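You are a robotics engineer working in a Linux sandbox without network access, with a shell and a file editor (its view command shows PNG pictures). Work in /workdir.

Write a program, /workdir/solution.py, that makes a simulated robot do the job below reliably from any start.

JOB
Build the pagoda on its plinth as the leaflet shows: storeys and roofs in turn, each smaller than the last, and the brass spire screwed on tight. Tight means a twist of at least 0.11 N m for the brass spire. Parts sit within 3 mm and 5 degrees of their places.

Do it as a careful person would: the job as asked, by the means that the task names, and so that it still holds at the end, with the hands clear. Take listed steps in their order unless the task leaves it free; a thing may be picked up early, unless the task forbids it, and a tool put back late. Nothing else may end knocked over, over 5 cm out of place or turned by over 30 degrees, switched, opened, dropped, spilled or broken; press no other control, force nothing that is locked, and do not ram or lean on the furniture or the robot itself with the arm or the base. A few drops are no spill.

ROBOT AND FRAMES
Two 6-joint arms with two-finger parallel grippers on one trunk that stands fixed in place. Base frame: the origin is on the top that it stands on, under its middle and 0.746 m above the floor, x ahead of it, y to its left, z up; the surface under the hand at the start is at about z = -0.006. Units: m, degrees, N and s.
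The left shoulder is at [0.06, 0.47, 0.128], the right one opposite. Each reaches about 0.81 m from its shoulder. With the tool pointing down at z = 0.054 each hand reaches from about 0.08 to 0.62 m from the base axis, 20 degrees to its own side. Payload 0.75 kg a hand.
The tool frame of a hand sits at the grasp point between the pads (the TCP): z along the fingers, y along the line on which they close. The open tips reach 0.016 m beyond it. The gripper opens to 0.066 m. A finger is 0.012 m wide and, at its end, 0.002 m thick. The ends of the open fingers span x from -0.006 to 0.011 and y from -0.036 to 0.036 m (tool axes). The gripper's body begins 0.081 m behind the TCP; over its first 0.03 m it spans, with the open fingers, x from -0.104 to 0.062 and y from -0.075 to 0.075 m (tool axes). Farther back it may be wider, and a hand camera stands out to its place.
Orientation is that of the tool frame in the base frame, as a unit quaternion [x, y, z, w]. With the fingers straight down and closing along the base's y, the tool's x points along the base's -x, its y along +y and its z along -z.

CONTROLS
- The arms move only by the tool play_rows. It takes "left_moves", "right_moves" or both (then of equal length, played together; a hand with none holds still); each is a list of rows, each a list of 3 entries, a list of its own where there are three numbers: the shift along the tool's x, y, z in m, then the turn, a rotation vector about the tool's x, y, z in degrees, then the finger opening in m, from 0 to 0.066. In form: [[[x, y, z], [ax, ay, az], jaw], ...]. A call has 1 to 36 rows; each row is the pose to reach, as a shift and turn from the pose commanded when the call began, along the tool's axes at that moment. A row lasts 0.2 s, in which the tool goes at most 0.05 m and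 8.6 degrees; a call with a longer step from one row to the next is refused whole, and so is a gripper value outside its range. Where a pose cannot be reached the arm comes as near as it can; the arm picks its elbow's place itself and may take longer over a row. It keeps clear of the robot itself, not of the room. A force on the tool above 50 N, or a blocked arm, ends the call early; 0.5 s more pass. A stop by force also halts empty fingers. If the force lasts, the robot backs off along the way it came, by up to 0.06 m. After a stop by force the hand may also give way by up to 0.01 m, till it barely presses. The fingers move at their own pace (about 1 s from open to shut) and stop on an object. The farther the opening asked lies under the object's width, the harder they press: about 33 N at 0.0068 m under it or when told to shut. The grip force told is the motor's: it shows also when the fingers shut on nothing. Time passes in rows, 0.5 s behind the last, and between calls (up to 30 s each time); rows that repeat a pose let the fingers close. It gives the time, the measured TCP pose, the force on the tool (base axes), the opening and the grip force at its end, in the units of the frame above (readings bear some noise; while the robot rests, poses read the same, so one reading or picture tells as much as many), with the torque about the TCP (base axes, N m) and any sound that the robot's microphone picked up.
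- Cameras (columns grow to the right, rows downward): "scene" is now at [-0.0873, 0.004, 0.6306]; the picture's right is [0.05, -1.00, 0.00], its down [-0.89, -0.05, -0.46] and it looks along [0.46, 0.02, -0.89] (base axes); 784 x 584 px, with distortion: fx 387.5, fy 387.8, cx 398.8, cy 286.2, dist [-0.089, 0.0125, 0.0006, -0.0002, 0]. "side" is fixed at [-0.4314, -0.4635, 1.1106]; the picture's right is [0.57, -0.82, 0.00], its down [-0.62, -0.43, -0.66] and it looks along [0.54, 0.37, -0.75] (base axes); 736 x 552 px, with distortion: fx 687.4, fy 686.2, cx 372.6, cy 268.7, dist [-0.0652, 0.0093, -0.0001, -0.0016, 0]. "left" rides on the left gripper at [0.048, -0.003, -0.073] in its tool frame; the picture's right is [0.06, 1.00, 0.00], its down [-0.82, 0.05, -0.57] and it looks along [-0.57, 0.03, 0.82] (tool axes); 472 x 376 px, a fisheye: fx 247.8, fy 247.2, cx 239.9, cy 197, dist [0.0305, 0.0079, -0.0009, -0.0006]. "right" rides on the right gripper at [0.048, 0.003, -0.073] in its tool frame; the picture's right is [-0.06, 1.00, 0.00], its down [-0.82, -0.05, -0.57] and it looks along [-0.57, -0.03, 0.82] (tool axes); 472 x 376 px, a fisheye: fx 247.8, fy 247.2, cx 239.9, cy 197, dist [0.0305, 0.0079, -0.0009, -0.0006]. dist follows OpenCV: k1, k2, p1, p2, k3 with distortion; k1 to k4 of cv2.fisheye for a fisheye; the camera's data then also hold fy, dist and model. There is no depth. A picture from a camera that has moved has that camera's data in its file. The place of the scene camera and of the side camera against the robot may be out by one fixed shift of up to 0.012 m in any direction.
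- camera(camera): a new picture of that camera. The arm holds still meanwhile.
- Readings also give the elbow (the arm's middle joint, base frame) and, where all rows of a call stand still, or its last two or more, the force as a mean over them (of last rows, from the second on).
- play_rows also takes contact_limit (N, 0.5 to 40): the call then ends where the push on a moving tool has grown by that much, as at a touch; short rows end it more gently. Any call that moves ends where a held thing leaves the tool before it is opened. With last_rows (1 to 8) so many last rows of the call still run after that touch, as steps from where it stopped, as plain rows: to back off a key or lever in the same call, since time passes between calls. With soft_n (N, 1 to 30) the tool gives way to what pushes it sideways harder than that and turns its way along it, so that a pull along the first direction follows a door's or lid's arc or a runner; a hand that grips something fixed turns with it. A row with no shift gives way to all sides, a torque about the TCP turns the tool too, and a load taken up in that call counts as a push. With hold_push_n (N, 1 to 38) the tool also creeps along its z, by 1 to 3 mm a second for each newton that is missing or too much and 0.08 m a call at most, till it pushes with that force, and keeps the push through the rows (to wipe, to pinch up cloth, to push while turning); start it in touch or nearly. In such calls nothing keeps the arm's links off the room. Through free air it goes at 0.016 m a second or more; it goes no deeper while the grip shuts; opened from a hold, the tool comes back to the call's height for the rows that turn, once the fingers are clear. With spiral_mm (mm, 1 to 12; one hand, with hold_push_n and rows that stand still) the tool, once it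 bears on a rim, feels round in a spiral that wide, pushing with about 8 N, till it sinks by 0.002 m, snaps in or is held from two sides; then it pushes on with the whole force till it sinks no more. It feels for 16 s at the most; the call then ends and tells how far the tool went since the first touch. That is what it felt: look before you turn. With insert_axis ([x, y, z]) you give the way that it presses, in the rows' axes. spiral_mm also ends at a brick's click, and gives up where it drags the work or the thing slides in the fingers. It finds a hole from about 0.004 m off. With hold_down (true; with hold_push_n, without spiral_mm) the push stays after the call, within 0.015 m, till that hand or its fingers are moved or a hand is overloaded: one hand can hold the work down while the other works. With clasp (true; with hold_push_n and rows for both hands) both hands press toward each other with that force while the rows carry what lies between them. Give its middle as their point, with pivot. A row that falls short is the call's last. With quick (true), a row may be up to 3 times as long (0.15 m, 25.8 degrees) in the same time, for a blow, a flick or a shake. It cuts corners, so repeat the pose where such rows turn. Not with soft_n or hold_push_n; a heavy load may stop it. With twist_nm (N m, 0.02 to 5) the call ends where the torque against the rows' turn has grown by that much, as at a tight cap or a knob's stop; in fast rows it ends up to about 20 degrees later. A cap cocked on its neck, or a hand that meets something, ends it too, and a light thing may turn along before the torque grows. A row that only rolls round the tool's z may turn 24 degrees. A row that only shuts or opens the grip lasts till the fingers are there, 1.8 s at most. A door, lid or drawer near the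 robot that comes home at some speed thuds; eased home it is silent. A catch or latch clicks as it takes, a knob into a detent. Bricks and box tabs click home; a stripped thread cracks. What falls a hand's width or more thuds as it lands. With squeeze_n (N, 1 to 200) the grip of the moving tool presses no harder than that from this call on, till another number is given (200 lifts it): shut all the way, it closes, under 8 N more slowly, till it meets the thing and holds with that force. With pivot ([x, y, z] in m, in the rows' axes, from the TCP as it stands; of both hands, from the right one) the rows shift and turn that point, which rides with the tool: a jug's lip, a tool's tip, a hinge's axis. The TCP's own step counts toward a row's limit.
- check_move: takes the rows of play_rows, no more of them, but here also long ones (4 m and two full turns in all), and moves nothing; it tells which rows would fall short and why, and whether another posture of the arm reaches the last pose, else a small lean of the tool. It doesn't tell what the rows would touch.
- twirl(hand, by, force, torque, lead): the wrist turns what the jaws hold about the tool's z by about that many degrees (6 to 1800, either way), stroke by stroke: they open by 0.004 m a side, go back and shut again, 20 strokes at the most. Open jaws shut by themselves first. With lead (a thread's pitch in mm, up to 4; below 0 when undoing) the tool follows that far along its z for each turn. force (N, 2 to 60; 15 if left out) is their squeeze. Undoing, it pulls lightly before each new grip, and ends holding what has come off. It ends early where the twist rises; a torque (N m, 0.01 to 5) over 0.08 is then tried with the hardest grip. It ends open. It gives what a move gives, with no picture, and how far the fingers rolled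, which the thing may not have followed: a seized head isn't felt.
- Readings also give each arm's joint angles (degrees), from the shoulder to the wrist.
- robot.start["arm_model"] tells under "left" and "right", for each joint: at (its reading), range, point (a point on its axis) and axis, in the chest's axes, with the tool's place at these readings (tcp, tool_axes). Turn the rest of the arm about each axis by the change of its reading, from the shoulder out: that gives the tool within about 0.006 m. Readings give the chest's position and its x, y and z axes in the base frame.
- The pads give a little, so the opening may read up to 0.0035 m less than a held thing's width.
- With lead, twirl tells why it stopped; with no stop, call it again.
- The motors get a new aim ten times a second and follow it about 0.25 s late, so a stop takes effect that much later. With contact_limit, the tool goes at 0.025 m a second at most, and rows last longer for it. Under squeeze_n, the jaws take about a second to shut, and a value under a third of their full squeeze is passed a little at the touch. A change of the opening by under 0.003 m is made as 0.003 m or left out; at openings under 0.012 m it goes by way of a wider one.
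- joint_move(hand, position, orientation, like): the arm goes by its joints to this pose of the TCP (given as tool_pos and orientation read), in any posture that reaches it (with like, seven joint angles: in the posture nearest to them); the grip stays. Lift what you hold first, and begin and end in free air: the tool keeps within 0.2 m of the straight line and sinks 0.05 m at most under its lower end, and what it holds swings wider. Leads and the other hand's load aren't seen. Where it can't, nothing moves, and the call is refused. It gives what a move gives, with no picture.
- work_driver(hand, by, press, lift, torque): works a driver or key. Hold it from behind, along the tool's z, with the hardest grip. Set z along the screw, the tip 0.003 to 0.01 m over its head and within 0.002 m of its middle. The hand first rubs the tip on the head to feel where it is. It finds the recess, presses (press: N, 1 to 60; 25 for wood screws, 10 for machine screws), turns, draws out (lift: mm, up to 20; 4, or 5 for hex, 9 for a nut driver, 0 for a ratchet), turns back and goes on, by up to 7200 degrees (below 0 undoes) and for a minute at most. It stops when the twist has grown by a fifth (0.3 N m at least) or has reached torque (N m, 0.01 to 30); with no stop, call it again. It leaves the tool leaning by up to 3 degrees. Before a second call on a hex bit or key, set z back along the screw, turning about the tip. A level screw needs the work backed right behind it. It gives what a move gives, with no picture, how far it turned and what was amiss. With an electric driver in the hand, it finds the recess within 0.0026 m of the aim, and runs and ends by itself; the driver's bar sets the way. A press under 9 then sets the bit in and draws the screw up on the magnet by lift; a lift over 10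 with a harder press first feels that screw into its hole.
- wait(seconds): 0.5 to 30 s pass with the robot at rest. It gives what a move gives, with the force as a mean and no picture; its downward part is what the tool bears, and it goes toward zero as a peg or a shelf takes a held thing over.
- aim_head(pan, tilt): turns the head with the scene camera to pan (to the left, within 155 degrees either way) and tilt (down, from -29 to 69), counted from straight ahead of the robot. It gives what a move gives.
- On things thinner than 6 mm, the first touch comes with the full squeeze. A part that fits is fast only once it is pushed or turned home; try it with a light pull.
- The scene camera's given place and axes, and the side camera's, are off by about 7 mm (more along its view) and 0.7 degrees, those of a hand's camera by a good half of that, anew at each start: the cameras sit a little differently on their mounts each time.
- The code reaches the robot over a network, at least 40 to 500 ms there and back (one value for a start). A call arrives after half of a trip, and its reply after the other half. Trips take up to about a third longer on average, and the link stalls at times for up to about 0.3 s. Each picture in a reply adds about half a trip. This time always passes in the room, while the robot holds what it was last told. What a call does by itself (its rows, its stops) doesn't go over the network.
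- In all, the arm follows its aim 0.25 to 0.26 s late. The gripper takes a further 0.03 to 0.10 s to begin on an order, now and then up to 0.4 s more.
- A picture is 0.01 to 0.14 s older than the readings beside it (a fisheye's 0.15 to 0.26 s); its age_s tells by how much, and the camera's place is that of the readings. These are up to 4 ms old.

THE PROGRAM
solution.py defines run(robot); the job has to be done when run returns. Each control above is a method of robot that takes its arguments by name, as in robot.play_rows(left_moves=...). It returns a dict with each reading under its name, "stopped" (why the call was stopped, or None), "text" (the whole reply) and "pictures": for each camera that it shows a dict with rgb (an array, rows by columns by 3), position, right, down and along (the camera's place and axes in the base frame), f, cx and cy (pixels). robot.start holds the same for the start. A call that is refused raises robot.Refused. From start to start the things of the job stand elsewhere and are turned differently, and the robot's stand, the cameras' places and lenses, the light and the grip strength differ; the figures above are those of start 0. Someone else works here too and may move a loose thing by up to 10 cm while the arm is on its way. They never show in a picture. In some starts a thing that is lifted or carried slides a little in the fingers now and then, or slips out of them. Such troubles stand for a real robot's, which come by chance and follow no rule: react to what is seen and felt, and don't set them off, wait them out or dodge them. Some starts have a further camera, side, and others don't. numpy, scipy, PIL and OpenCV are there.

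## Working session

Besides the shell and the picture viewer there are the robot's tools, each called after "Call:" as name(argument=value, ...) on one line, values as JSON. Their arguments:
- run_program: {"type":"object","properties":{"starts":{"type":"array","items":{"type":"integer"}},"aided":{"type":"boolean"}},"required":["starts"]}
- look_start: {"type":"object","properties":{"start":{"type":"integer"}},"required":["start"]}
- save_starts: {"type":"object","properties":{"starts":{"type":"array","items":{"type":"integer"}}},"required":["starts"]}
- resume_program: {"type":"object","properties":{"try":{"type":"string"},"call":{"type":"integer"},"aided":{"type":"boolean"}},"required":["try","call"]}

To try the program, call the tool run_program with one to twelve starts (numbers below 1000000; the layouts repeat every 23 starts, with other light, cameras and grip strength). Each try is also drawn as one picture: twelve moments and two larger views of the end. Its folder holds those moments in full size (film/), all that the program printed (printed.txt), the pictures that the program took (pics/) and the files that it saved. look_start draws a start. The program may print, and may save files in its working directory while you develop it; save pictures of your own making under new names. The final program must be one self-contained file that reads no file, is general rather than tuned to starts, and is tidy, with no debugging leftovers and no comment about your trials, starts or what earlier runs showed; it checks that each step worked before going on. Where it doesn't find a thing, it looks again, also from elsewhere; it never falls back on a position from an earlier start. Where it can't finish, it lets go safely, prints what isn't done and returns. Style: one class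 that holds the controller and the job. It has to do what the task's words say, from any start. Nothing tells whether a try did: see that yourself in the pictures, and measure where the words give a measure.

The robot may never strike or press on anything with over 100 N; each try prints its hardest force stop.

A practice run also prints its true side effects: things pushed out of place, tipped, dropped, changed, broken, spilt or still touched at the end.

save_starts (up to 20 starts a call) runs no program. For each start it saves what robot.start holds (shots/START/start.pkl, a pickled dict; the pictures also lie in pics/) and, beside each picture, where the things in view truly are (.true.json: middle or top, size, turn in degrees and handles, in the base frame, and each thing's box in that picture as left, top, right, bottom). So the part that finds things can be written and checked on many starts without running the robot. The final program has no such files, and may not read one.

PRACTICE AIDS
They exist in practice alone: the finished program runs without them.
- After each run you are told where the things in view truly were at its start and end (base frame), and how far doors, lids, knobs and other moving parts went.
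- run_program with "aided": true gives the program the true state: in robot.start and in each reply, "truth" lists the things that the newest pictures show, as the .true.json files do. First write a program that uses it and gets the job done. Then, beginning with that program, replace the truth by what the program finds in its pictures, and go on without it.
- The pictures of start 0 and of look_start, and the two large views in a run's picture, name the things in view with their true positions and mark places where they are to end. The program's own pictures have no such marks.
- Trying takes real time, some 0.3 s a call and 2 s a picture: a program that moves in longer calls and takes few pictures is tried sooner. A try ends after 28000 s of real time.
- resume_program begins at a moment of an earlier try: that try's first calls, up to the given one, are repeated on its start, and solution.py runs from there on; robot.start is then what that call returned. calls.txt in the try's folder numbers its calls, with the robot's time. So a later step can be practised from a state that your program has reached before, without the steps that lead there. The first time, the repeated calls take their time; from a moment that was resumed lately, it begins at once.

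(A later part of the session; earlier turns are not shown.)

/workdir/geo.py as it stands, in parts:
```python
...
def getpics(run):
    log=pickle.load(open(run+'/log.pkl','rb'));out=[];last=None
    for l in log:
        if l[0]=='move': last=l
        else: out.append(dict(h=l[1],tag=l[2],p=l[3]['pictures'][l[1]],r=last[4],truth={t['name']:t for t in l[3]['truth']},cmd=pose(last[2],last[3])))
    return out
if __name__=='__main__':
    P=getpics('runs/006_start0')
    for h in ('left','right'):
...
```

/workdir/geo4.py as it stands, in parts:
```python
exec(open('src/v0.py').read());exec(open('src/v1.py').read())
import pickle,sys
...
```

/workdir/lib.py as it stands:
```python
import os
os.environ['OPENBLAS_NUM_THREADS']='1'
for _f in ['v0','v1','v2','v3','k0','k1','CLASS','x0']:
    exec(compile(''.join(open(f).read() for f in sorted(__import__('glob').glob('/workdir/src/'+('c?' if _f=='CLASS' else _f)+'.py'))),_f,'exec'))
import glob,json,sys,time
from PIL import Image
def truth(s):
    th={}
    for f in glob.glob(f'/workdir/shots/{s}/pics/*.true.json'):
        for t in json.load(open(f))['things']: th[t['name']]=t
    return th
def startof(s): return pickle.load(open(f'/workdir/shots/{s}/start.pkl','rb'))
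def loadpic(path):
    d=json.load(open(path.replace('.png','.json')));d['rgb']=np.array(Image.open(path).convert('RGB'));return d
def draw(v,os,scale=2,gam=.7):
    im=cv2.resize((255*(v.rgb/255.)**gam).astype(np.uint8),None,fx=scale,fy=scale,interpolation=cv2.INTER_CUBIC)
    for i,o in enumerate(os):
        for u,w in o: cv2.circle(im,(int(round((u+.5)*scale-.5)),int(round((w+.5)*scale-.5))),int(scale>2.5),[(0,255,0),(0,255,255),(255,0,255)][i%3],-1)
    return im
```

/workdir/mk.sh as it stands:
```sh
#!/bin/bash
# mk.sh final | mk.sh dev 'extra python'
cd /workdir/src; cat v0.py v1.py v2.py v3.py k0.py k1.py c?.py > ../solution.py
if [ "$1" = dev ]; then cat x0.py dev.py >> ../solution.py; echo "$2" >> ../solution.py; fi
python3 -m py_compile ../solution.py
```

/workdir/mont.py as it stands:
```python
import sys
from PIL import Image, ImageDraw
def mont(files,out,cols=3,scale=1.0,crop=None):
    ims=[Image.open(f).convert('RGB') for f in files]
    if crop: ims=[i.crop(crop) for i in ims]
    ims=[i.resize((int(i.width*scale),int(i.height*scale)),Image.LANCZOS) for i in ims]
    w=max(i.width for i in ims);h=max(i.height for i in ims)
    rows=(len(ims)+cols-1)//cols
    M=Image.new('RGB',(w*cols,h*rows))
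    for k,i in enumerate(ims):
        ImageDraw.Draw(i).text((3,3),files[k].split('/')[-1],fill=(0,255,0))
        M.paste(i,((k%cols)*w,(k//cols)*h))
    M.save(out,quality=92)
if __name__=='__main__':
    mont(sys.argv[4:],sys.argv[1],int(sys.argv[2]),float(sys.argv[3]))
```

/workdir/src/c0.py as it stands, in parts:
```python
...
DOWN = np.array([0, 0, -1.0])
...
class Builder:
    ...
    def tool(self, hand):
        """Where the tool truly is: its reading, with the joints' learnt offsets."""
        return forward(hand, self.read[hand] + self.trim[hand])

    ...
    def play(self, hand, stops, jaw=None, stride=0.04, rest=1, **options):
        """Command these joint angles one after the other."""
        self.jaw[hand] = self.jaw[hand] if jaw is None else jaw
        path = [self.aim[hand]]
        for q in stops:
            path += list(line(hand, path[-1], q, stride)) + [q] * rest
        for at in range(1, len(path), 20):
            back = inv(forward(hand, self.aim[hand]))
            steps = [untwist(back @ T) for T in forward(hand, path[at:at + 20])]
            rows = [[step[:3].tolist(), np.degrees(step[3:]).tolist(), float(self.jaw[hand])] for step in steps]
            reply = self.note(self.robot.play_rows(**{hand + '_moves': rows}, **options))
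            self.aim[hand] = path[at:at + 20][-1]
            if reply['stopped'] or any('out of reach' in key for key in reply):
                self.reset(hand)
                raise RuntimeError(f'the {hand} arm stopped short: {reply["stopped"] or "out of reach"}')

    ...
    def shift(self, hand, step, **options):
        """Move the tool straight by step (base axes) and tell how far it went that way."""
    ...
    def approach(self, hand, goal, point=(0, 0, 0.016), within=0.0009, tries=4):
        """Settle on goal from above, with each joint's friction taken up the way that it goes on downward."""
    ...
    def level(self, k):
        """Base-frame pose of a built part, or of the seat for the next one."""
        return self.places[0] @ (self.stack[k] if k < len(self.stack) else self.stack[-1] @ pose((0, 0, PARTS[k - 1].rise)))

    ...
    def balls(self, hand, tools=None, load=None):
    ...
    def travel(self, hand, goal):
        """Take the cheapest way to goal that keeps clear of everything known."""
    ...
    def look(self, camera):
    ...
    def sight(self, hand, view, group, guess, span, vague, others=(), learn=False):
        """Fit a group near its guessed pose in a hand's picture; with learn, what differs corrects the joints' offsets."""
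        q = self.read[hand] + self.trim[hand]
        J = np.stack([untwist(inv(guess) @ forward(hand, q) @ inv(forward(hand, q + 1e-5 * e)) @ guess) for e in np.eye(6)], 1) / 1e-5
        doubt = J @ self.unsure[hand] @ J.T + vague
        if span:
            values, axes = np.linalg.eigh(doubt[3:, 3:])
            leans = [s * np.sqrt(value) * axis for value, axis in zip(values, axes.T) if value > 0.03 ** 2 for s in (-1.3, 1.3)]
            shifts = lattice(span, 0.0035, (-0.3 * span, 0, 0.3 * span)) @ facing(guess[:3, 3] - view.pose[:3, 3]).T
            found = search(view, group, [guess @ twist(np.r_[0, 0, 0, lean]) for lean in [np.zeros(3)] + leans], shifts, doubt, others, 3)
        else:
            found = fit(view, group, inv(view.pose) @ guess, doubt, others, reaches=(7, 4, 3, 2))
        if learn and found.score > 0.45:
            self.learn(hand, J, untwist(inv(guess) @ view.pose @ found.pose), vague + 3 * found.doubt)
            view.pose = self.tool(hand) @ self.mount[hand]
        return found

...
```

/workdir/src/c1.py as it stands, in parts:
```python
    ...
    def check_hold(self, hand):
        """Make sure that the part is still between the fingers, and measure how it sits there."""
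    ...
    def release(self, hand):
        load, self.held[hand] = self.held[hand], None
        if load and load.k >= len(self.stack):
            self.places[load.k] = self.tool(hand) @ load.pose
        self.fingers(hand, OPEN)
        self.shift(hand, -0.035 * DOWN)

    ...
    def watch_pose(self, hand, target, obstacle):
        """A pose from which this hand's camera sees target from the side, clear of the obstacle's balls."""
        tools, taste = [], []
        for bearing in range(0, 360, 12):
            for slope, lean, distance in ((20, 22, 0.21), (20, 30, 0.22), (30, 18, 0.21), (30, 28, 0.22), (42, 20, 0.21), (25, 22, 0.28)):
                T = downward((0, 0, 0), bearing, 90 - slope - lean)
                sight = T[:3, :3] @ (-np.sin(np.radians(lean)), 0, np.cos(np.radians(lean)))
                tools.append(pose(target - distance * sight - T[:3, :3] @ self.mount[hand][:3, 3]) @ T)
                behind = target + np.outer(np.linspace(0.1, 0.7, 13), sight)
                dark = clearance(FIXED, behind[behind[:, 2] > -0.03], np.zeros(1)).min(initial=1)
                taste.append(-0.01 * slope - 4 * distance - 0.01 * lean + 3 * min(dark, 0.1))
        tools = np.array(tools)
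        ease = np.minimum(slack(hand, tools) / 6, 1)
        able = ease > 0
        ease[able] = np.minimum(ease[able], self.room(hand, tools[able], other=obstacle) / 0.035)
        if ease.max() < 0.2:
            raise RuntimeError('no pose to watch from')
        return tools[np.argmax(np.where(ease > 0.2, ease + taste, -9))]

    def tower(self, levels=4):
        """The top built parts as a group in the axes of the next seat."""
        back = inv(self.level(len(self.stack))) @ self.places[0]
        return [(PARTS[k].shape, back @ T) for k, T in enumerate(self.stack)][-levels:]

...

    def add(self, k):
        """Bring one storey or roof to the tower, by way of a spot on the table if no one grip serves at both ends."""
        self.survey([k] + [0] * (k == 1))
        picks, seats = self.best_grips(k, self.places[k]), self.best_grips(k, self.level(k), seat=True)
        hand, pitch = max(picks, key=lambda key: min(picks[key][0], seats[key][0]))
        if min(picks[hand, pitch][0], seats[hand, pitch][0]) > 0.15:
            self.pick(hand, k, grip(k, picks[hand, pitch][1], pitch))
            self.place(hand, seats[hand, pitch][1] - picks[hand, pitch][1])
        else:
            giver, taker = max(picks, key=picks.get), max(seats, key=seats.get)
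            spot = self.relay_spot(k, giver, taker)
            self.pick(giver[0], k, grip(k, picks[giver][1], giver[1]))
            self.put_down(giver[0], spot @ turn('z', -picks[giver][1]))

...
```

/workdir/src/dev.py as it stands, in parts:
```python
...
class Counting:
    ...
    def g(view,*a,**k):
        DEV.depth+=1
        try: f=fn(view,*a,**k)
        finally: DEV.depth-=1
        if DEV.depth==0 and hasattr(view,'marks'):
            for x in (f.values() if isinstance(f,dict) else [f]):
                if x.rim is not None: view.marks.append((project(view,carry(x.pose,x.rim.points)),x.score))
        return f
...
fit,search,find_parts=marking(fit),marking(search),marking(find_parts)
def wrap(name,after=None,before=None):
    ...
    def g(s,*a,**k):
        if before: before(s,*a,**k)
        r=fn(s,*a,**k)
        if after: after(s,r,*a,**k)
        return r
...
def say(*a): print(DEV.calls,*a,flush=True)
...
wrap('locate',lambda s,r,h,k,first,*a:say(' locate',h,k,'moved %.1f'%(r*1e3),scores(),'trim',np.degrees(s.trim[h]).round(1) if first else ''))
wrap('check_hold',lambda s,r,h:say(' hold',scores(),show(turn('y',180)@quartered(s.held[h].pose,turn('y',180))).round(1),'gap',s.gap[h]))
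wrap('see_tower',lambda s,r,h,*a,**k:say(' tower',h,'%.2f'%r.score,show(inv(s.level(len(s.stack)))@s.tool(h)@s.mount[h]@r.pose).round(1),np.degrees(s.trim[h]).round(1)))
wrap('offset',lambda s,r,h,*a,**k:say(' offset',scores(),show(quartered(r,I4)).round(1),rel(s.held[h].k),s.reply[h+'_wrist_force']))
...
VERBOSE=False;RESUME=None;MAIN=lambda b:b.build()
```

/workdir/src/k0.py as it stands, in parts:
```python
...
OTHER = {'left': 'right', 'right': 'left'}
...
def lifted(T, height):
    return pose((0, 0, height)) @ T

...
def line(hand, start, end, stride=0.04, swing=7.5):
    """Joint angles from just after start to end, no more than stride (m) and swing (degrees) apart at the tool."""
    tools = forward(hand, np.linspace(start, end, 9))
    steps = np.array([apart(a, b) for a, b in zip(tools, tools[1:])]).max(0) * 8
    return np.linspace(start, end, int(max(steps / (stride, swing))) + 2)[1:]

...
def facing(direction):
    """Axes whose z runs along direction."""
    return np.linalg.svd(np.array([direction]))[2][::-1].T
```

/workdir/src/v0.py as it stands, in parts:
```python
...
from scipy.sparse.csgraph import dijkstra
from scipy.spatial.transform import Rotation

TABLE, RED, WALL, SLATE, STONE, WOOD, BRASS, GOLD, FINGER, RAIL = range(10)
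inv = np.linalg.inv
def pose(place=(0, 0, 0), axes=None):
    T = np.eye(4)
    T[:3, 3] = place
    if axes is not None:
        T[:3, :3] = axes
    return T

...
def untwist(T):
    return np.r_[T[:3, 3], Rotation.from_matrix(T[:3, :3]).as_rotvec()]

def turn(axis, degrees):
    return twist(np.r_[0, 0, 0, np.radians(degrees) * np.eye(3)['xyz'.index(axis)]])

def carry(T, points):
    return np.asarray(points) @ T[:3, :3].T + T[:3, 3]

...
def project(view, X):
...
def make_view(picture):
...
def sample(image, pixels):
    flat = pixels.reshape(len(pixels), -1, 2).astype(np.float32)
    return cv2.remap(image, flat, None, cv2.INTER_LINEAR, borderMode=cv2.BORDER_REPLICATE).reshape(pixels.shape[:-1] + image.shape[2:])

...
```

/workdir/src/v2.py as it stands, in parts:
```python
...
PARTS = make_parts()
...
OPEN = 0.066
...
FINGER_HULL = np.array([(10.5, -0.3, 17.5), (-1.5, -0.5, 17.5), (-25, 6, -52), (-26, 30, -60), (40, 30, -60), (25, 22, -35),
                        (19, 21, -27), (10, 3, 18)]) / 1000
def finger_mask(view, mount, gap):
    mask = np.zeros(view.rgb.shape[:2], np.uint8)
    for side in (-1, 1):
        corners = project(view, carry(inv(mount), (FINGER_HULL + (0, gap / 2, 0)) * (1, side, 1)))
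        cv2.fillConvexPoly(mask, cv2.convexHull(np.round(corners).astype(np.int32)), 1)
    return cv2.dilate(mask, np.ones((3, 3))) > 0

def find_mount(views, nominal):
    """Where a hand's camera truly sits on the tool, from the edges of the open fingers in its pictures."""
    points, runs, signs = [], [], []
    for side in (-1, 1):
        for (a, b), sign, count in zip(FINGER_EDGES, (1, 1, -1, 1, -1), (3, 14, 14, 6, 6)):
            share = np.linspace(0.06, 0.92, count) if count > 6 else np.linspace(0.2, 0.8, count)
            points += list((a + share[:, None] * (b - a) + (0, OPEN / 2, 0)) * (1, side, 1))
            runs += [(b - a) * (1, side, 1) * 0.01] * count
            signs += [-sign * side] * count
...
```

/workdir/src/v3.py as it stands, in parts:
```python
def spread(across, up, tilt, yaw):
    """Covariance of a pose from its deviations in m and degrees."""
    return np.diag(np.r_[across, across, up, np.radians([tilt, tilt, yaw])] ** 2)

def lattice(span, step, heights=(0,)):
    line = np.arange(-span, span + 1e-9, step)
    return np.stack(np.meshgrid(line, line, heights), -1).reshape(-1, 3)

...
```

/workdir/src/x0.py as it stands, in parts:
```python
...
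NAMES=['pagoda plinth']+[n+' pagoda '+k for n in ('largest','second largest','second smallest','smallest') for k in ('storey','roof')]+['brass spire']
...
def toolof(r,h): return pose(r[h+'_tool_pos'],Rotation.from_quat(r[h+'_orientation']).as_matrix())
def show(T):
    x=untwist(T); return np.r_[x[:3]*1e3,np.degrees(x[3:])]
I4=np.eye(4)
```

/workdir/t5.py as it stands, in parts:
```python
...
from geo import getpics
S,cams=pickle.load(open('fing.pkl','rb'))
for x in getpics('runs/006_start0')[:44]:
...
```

View /workdir/pics/a.jpg

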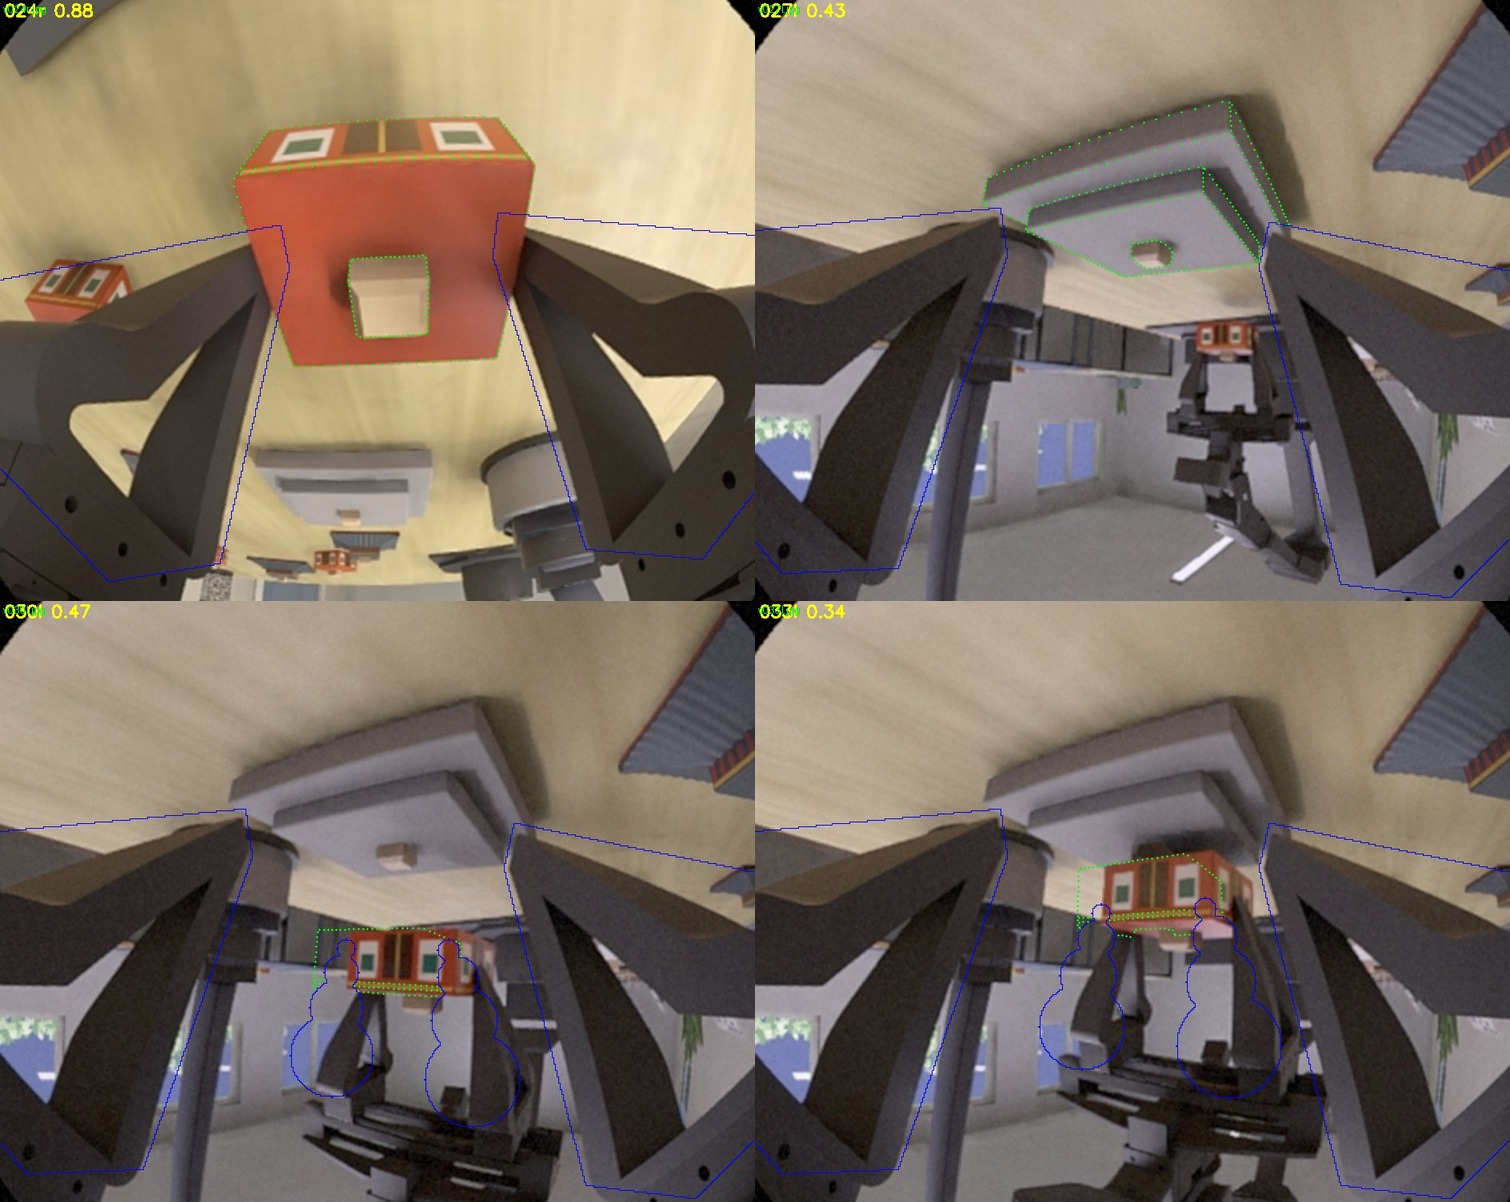

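```bash
cd /workdir && python3 - <<'E'
s=open('src/v2.py').read()
s=s.replace('''def find_mount(''','''def finger_solids(gap):
    """Both fingers as a shape that hides what lies behind it."""
    hulls = [ConvexHull((FINGER_HULL + (0, gap / 2, 0)) * (1, side, 1)).equations * (1, 1, 1, -1) for side in (-1, 1)]
    return SimpleNamespace(edges=np.zeros((0, 4, 3)), planes=np.array(hulls), stuffs=np.full((2, len(hulls[0])), FINGER), round=False)

def find_mount(''')
open('src/v2.py','w').write(s)
s=open('src/v0.py').read()
s=s.replace("from scipy.spatial.transform","from scipy.spatial import ConvexHull\nfrom scipy.spatial.transform")
open('src/v0.py','w').write(s)
s=open('src/c0.py').read()
s=s.replace("if learn and found.score > 0.45:","if learn and found.score > 0.4:")
open('src/c0.py','w').write(s)
s=open('src/c1.py').read()
s=s.replace("((20, 22, 0.21), (20, 30, 0.22), (30, 18, 0.21), (30, 28, 0.22), (42, 20, 0.21), (25, 22, 0.28))","((32, 14, 0.21), (32, 22, 0.21), (32, 30, 0.22), (42, 20, 0.21), (22, 25, 0.22), (30, 20, 0.27))")
s=s.replace("-0.01 * slope - 4 * distance","-0.02 * abs(slope - 32) - 4 * distance")
a=s.index("    def tower(self");b=s.index("    def add(self")
s=s[:a]+'''    def tower(self):
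        """The built parts as a group in the axes of the next seat."""
        back = inv(self.level(len(self.stack))) @ self.places[0]
        return [(PARTS[k].shape, back @ T) for k, T in enumerate(self.stack)]

    def see_tower(self, eye, view, others=()):
        """The pose of the next seat in this hand's picture; a wide search the first time, then a close one."""
        if eye in self.seats:
            guess = inv(view.pose) @ self.seats[eye]
            found = fit(view, self.tower(), guess, spread(0.0012, 0.0012, 0.4, 0.4), others, reaches=(5, 3, 2, 2))
        else:
            found = self.sight(eye, view, self.tower(), self.level(len(self.stack)), 0.035, spread(0.004, 0.004, 0.6, 1.5), others, True)
        if found.score < 0.3:
            raise RuntimeError('the tower is not as expected')
        self.seats[eye] = view.pose @ found.pose
        return found.pose

    def see_load(self, hand, view, first):
        """The pose of the held part in the other hand's picture."""
        load, seat = self.held[hand], inv(view.pose) @ self.seats[OTHER[hand]]
        group = [(PARTS[load.k].shape, np.eye(4)), (finger_solids(self.gap[hand]), inv(load.pose))]
        guess = load.bias @ self.tool(hand) @ load.pose
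        shifts = lattice(0.03 if first else 0.006, 0.003, (-0.008, 0, 0.008)) @ facing(guess[:3, 3] - view.pose[:3, 3]).T
        found = search(view, group, [guess], shifts, spread(0.005, 0.005, 2, 2), [(shape, seat @ T) for shape, T in self.tower()])
        if found.score < 0.35:
            raise RuntimeError(f'cannot see the {PARTS[load.k].name} in the hand')
        load.bias = view.pose @ found.pose @ inv(self.tool(hand) @ load.pose)
        return [(shape, found.pose @ T) for shape, T in group]

    def offset(self, hand, eye, first=False):
        """The held part's pose in the axes of its seat, as one hand's camera sees the two."""
        load = self.held[hand]
        if eye == hand:
            view = self.check_hold(hand)
            bodies = [(PARTS[load.k].shape, inv(self.mount[hand]) @ load.pose)]
        else:
            view = self.look(eye)
            bodies = self.see_load(hand, view, first)
        return inv(self.see_tower(eye, view, bodies)) @ bodies[0][1]

    def place(self, hand, quarter):
        """Set the held part on the tower. A roof hides its seat from its own hand, so the other hand watches."""
        load = self.held[hand]
        k, load.bias, spin, self.seats = load.k, np.eye(4), turn('z', quarter), {}
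        eye, seat = OTHER[hand] if PARTS[k].stuff == SLATE else hand, self.level(k)
        if eye != hand:
            self.travel(eye, self.watch_pose(eye, seat[:3, 3], self.balls(hand, lifted(seat @ spin, 0.02) @ inv(load.pose))))
            self.see_tower(eye, self.look(eye))
        self.travel(hand, lifted(seat @ spin, 0.035) @ inv(load.pose))
        if eye != hand:
            self.check_hold(hand)
        hover = pose((0, 0, 0.0145)) @ spin
        for attempt in range(6):
            offset = self.offset(hand, eye, attempt == 0)
            miss = untwist(offset @ inv(spin))
            if attempt and np.linalg.norm(miss[:2]) < 0.0007 + 0.0002 * attempt and np.degrees(abs(miss[5])) < 1 and np.degrees(np.linalg.norm(miss[3:])) < 3:
                break
            self.approach(hand, self.tool(hand) @ load.pose @ inv(offset) @ hover @ inv(load.pose), load.pose[:3, 3])
        self.sink(hand, eye, offset, spin)

    def sink(self, hand, eye, offset, spin):
        k, load = self.held[hand].k, self.held[hand]
        self.shift(hand, (offset[2, 3] - 0.006) * DOWN)
        offset = self.offset(hand, eye)
        self.shift(hand, (offset[2, 3] + 0.002) * DOWN)
        offset = self.offset(hand, eye)
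        self.stack.append(self.stack[-1] @ pose((0, 0, PARTS[k - 1].rise)))
        self.release(hand)
        self.look(eye)

'''+s[b:]
open('src/c1.py','w').write(s)
s=open('src/dev.py').read()
s=s.replace("wrap('see_tower',lambda s,r,h,*a,**k:say(' tower',h,'%.2f'%r.score,show(inv(s.level(len(s.stack)))@s.tool(h)@s.mount[h]@r.pose).round(1),np.degrees(s.trim[h]).round(1)))",
"wrap('sight',lambda s,r,h,v,g,guess,*a,**k:say(' tower',h,'%.2f'%r.score,show(inv(guess)@v.pose@r.pose).round(1),np.degrees(s.trim[h]).round(1)) if g[0][0] is PARTS[0].shape else 0)")
s=s.replace("lambda s,r,h:say(' hold'","lambda s,r,h:VERBOSE and say(' hold'")
open('src/dev.py','w').write(s)
E
./mk.sh dev
```

```text
(no output)
```

Call:
run_program(starts=[0], aided=true)

```text
start 0: the program ran to its end; ended at 131 s after 87 calls; force stops 0; side effects: gr storey2 is still touched; picture: runs/010_start0/film.png
truly, at the start (base frame, m): pagoda plinth middle [0.163, -0.02, 0.014], turned 166.0 degrees; largest pagoda storey middle [0.06, -0.274, 0.014], turned 168.0 degrees; largest pagoda roof middle [0.477, 0.429, 0.013], turned 164.0 degrees; second largest pagoda storey middle [0.312, 0.31, 0.014], turned 17.0 degrees; second largest pagoda roof middle [0.349, -0.035, 0.013], turned 53.0 degrees; second smallest pagoda storey middle [0.214, -0.262, 0.014], turned 155.0 degrees; second smallest pagoda roof middle [0.227, 0.208, 0.013], turned 72.0 degrees; smallest pagoda storey middle [0.543, 0.29, 0.014], turned 79.0 degrees; smallest pagoda roof middle [0.371, -0.3, 0.012], turned 157.0 degrees; brass spire middle [0.446, -0.126, 0.002], turned -88.0 degrees; pagoda leaflet middle [0.631, -0.016, 0.126], turned -106.0 degrees
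truly, at the end (base frame, m): pagoda plinth middle [0.163, -0.02, 0.014], turned 166.0 degrees; largest pagoda storey middle [0.162, -0.02, 0.045], turned 166.0 degrees; largest pagoda roof middle [0.162, -0.02, 0.074], turned 76.0 degrees; second largest pagoda storey middle [0.166, -0.018, 0.134], turned -14.0 degrees; second largest pagoda roof middle [0.349, -0.035, 0.013], turned 53.0 degrees; second smallest pagoda storey middle [0.214, -0.262, 0.014], turned 155.0 degrees; second smallest pagoda roof middle [0.227, 0.208, 0.013], turned 72.0 degrees; smallest pagoda storey middle [0.543, 0.29, 0.014], turned 79.0 degrees; smallest pagoda roof middle [0.371, -0.3, 0.012], turned 157.0 degrees; brass spire middle [0.446, -0.126, 0.002], turned -88.0 degrees; notebook middle [0.521, -0.6, 0.0], turned -107.0 degrees
0.2 -0.4  0.4] true [ 1.   0.2  7.  -0. ] tilt 1 [0.6, 2.2, 2.1]
33  offset 0.89 0.51 [ 2.3  0.1  1.5 -0.1 -0.6  0.3] true [ 1.   0.2  0.  -0. ] tilt 1 [0.7, -0.2, 12.3]
36  placed true [ 0.  0.  0. -0.] tilt 0
38 pick left 2 pitch 10 [ -5.  16. 109.  -3.  45.  13.] t 49.6
40  locate left 2 moved 3.4 0.71 trim [-1.1  0.  -0.3  3.7  1.5  0.5]
43  locate left 2 moved 0.8 0.73 trim 
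50  tower right 0.65 [ 2.4  1.  -0.2  0.1 -0.1  0.5] [ 0.5 -0.3 -0.2  1.  -2.3  1.4]
54  offset 0.59 0.63 [ 3.2 -6.3 32.5  0.1 -1.2  0.5] true [-5.3 -3.4 30.   1. ] tilt 1 [-2.2, 5.5, -2.1]
57  offset 0.57 0.58 [ 0.8 -0.4 13.8  0.2 -0.3  0.7] true [ 0.2 -1.  12.   1. ] tilt 0 [1.0, -1.3, 1.8]
62  offset 0.55 0.53 [ 1.1  2.5 11.6  0.4 -0.3 -0.3] true [ 3.4 -1.2 10.  -0. ] tilt 0 [-0.8, 1.2, -0.1]
65  offset 0.58 0.58 [-0.1 -0.4 14.8 -0.1  0.   0.1] true [ 0.2 -1.  12.  -0. ] tilt 1 [0.5, -1.1, 0.2]
67  offset 0.58 0.52 [ 0.5  0.5  5.6  0.3  0.  -0.1] true [ 1.2 -0.7  4.  -0. ] tilt 1 [-0.4, -0.6, 0.3]
69  offset 0.57 0.53 [-0.4  0.5  0.8  0.4  0.1 -0.2] true [ 0.  0. -1. -0.] tilt 1 [0.2, -1.2, 10.4]
72  placed true [ 0.  0.  0. -0.] tilt 0
76 pick left 3 pitch 10 [-28.  -1. 134. -11.  40.  52.] t 111.7
78  locate left 3 moved 2.4 0.81 trim [-1.1  0.1 -0.5  3.9  1.6 -0.1]
81  locate left 3 moved 0.5 0.79 trim 
87  tower left 0.21 [-10.9   5.    4.2  -0.    0.1   0.5] [-1.1  0.1 -0.5  3.9  1.6 -0.1]
Traceback (most recent call last):
  File "solution.py", line 1126, in run
    MAIN(b)
    ~~~~^^^
  File "solution.py", line 1130, in <lambda>
    VERBOSE=False;RESUME=None;MAIN=lambda b:b.build()
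                                            ~~~~~~~^^
  File "solution.py", line 1031, in build
    self.add(len(self.stack))
    ~~~~~~~~^^^^^^^^^^^^^^^^^
  File "solution.py", line 1090, in g
    r=fn(s,*a,**k)
  File "solution.py", line 1019, in add
    self.place(hand, seats[hand, pitch][1] - picks[hand, pitch][1])
    ~~~~~~~~~~^^^^^^^^^^^^^^^^^^^^^^^^^^^^^^^^^^^^^^^^^^^^^^^^^^^^^
  File "solution.py", line 1090, in g
    r=fn(s,*a,**k)
  File "solution.py", line 995, in place
    offset = self.offset(hand, eye, attempt == 0)
  File "solution.py", line 1090, in g
    r=fn(s,*a,**k)
  File "solution.py", line 980, in offset
    return inv(self.see_tower(eye, view, bodies)) @ bodies[0][1]
               ~~~~~~~~~~~~~~^^^^^^^^^^^^^^^^^^^
  File "solution.py", line 955, in see_tower
    raise RuntimeError('the tower is not as expected')
RuntimeError: the tower is not as expected
87 end 130.6
```

```bash
cd /workdir && head -14 runs/010_start0/printed.txt; python3 mont.py pics/a.jpg 2 0.8 runs/010_start0/v0{33r,57r,69r,87l}.jpg
```

```text
15 pick right 1 pitch 10 [ 92. -21. 155.  -4.  37.  17.] t 14.7
17  locate right 1 moved 3.9 0.83 trim [ 0.7 -0.3 -0.4  1.4 -2.   0.8]
20  locate right 1 moved 0.7 0.82 trim 
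26  tower right 0.54 [-0.6  0.2 -0.   0.2  0.   0.4] [ 0.5 -0.2 -0.4  1.3 -2.1  1.1]
26  offset 0.89 0.54 [-1.8  0.1 35.6 -0.3  0.2 -0.7] true [ 1.2  3.4 33.  -1. ] tilt 1 [-1.0, -4.1, -0.7]
29  offset 0.88 0.51 [ 0.6  0.6 12.4 -0.1  0.1  0.3] true [ 1.7  1.5 10.  -0. ] tilt 1 [0.4, 0.8, 0.6]
31  offset 0.89 0.52 [ 1.9  0.3  8.8 -0.2 -0.4  0.4] true [ 1.   0.2  7.  -0. ] tilt 1 [0.6, 2.2, 2.1]
33  offset 0.89 0.51 [ 2.3  0.1  1.5 -0.1 -0.6  0.3] true [ 1.   0.2  0.  -0. ] tilt 1 [0.7, -0.2, 12.3]
36  placed true [ 0.  0.  0. -0.] tilt 0
38 pick left 2 pitch 10 [ -5.  16. 109.  -3.  45.  13.] t 49.6
40  locate left 2 moved 3.4 0.71 trim [-1.1  0.  -0.3  3.7  1.5  0.5]
43  locate left 2 moved 0.8 0.73 trim 
50  tower right 0.65 [ 2.4  1.  -0.2  0.1 -0.1  0.5] [ 0.5 -0.3 -0.2  1.  -2.3  1.4]
54  offset 0.59 0.63 [ 3.2 -6.3 32.5  0.1 -1.2  0.5] true [-5.3 -3.4 30.   1. ] tilt 1 [-2.2, 5.5, -2.1]
```

View /workdir/pics/a.jpg

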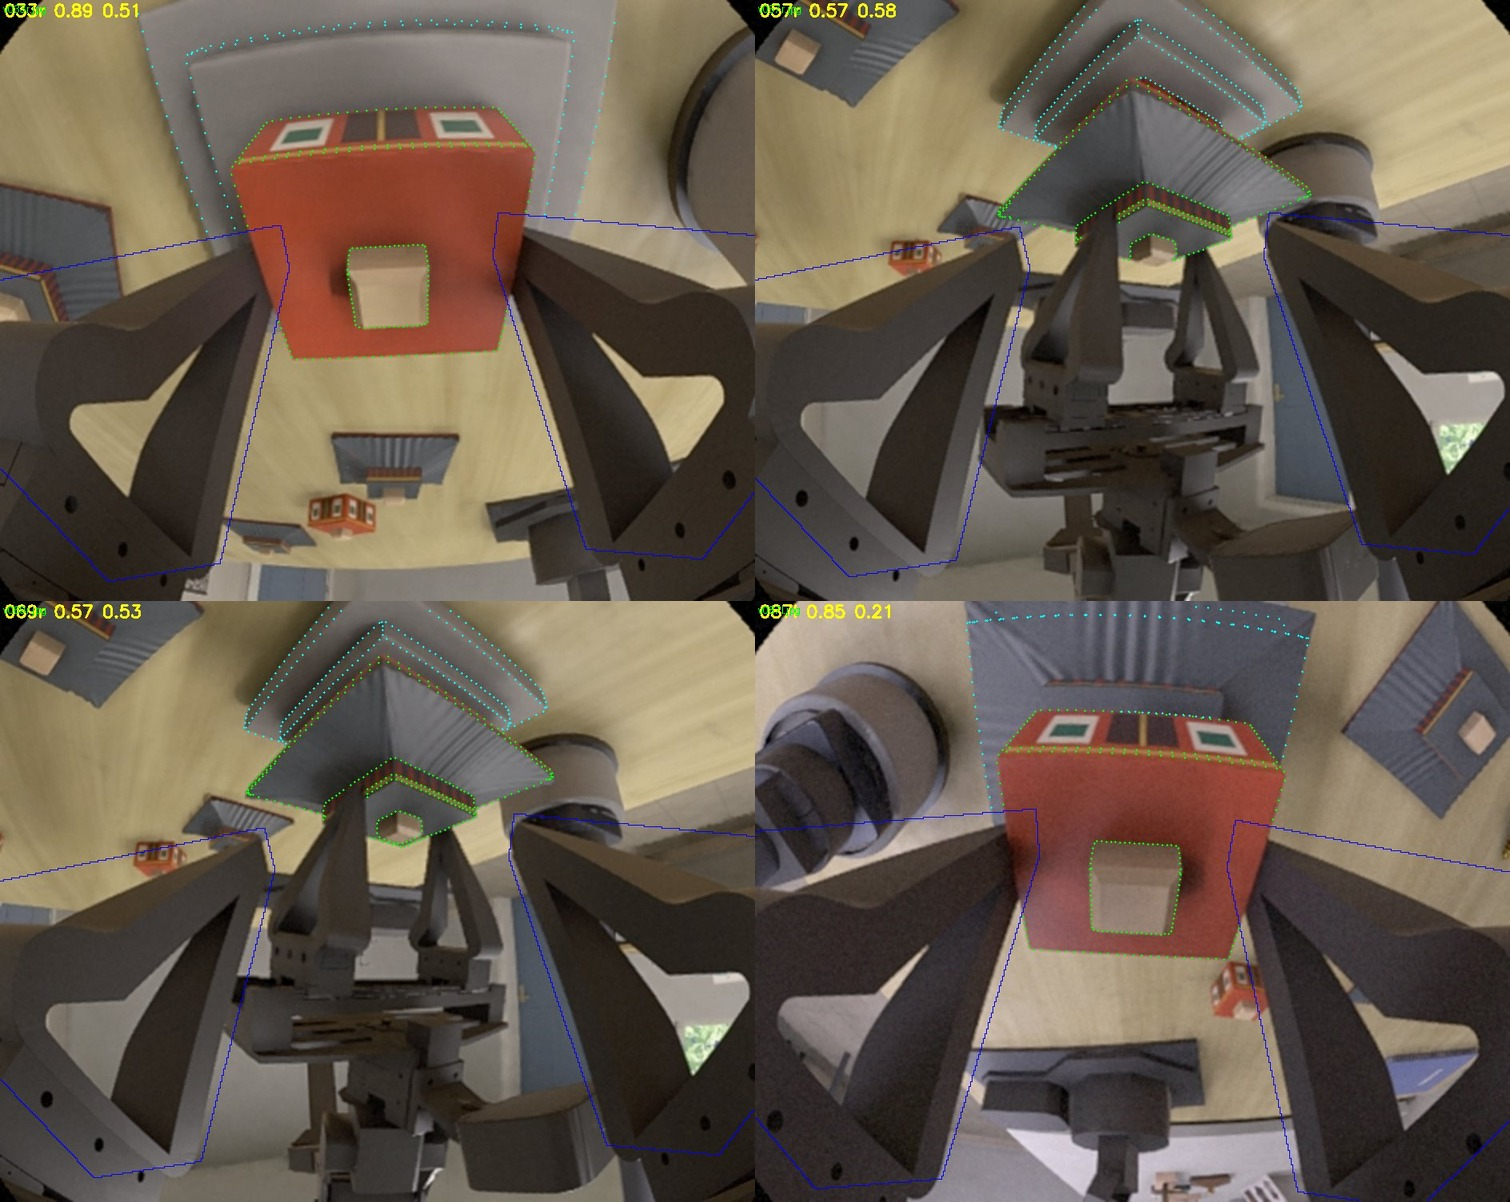

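```bash
cd /workdir && cat > t7.py <<'E'
from lib import *
from geo import getpics
S,cams=pickle.load(open('fing.pkl','rb'));P=getpics('runs/006_start0');ims=[]
def face(v,T,k):
    w=PARTS[k].half;o=[]
    for a in (0,90,180,270):
        F=T@turn('z',a);e=inv(F)[:3,3]-(w,0,.015)
        if e[0]/np.linalg.norm(e)<.3: continue
        y,z=np.meshgrid(np.arange(-.03,.03,.000125),np.arange(.032,-.002,-.000125))
        im=(255*(sample(v.rgb,project(v,carry(F,np.stack([0*y+w,y,z],-1))))/255)**.7).astype(np.uint8)
        for g in range(-30,31,5): cv2.line(im,(240+8*g,262),(240+8*g,272),(0,255,255))
        for g in range(0,31,5): cv2.line(im,(0,256-8*g),(10,256-8*g),(0,255,255))
        o.append(im)
    return o
for i in (6,7,11,12,41,42):
    x=P[i];h=x['h'];M=cams[h=='right'];k=NAMES.index(x['tag']);v=make_view(x['p']);v.hidden=finger_mask(v,M,OPEN);v.pose=toolof(x['r'],h)@M
    ims+=face(v,find_parts(v,[k],[*x['truth'][x['tag']]['centre'][:2],-.005],.12)[k].pose,k)
L={e[0]:e for e in pickle.load(open('runs/009_start0/log.pkl','rb')) if e[1]=='look'}
st=L[24][3];v=make_view(loadpic('runs/009_start0/pics/024_right.png'));M=st['mount']['right'];v.hidden=finger_mask(v,M,.057)
ims+=face(v,fit(v,[(PARTS[1].shape,I4)],inv(M)@L[29][3]['held']['right'].pose,spread(.003,.003,2,2)).pose,1)
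ims+=[ims[0]*0]*(-len(ims)%3)
Image.fromarray(np.vstack([np.hstack(ims[i:i+3]) for i in range(0,len(ims),3)])).save('pics/a.jpg',quality=88)
for e in pickle.load(open('runs/010_start0/log.pkl','rb')):
    if 54<=e[0]<=66 and e[1]=='play_rows': print(e[0],len(e[2]['left_moves']),np.round(np.array(e[2]['left_moves'][-1][0])*1e3,1),e[3]['left_joint angles'],np.array(e[3]['left_tool_pos'])*1e3)
E
python3 t7.py
```

```text
Traceback (most recent call last):
  File "/workdir/t7.py", line 19, in <module>
    st=L[24][3];v=make_view(loadpic('runs/009_start0/pics/024_right.png'));M=st['mount']['right'];v.hidden=finger_mask(v,M,.057)
                            ~~~~~~~^^^^^^^^^^^^^^^^^^^^^^^^^^^^^^^^^^^^^^
  File "/workdir/lib.py", line 14, in loadpic
    d=json.load(open(path.replace('.png','.json')));d['rgb']=np.array(Image.open(path).convert('RGB'));return d
                ~~~~^^^^^^^^^^^^^^^^^^^^^^^^^^^^^^
FileNotFoundError: [Errno 2] No such file or directory: 'runs/009_start0/pics/024_right.json'
```

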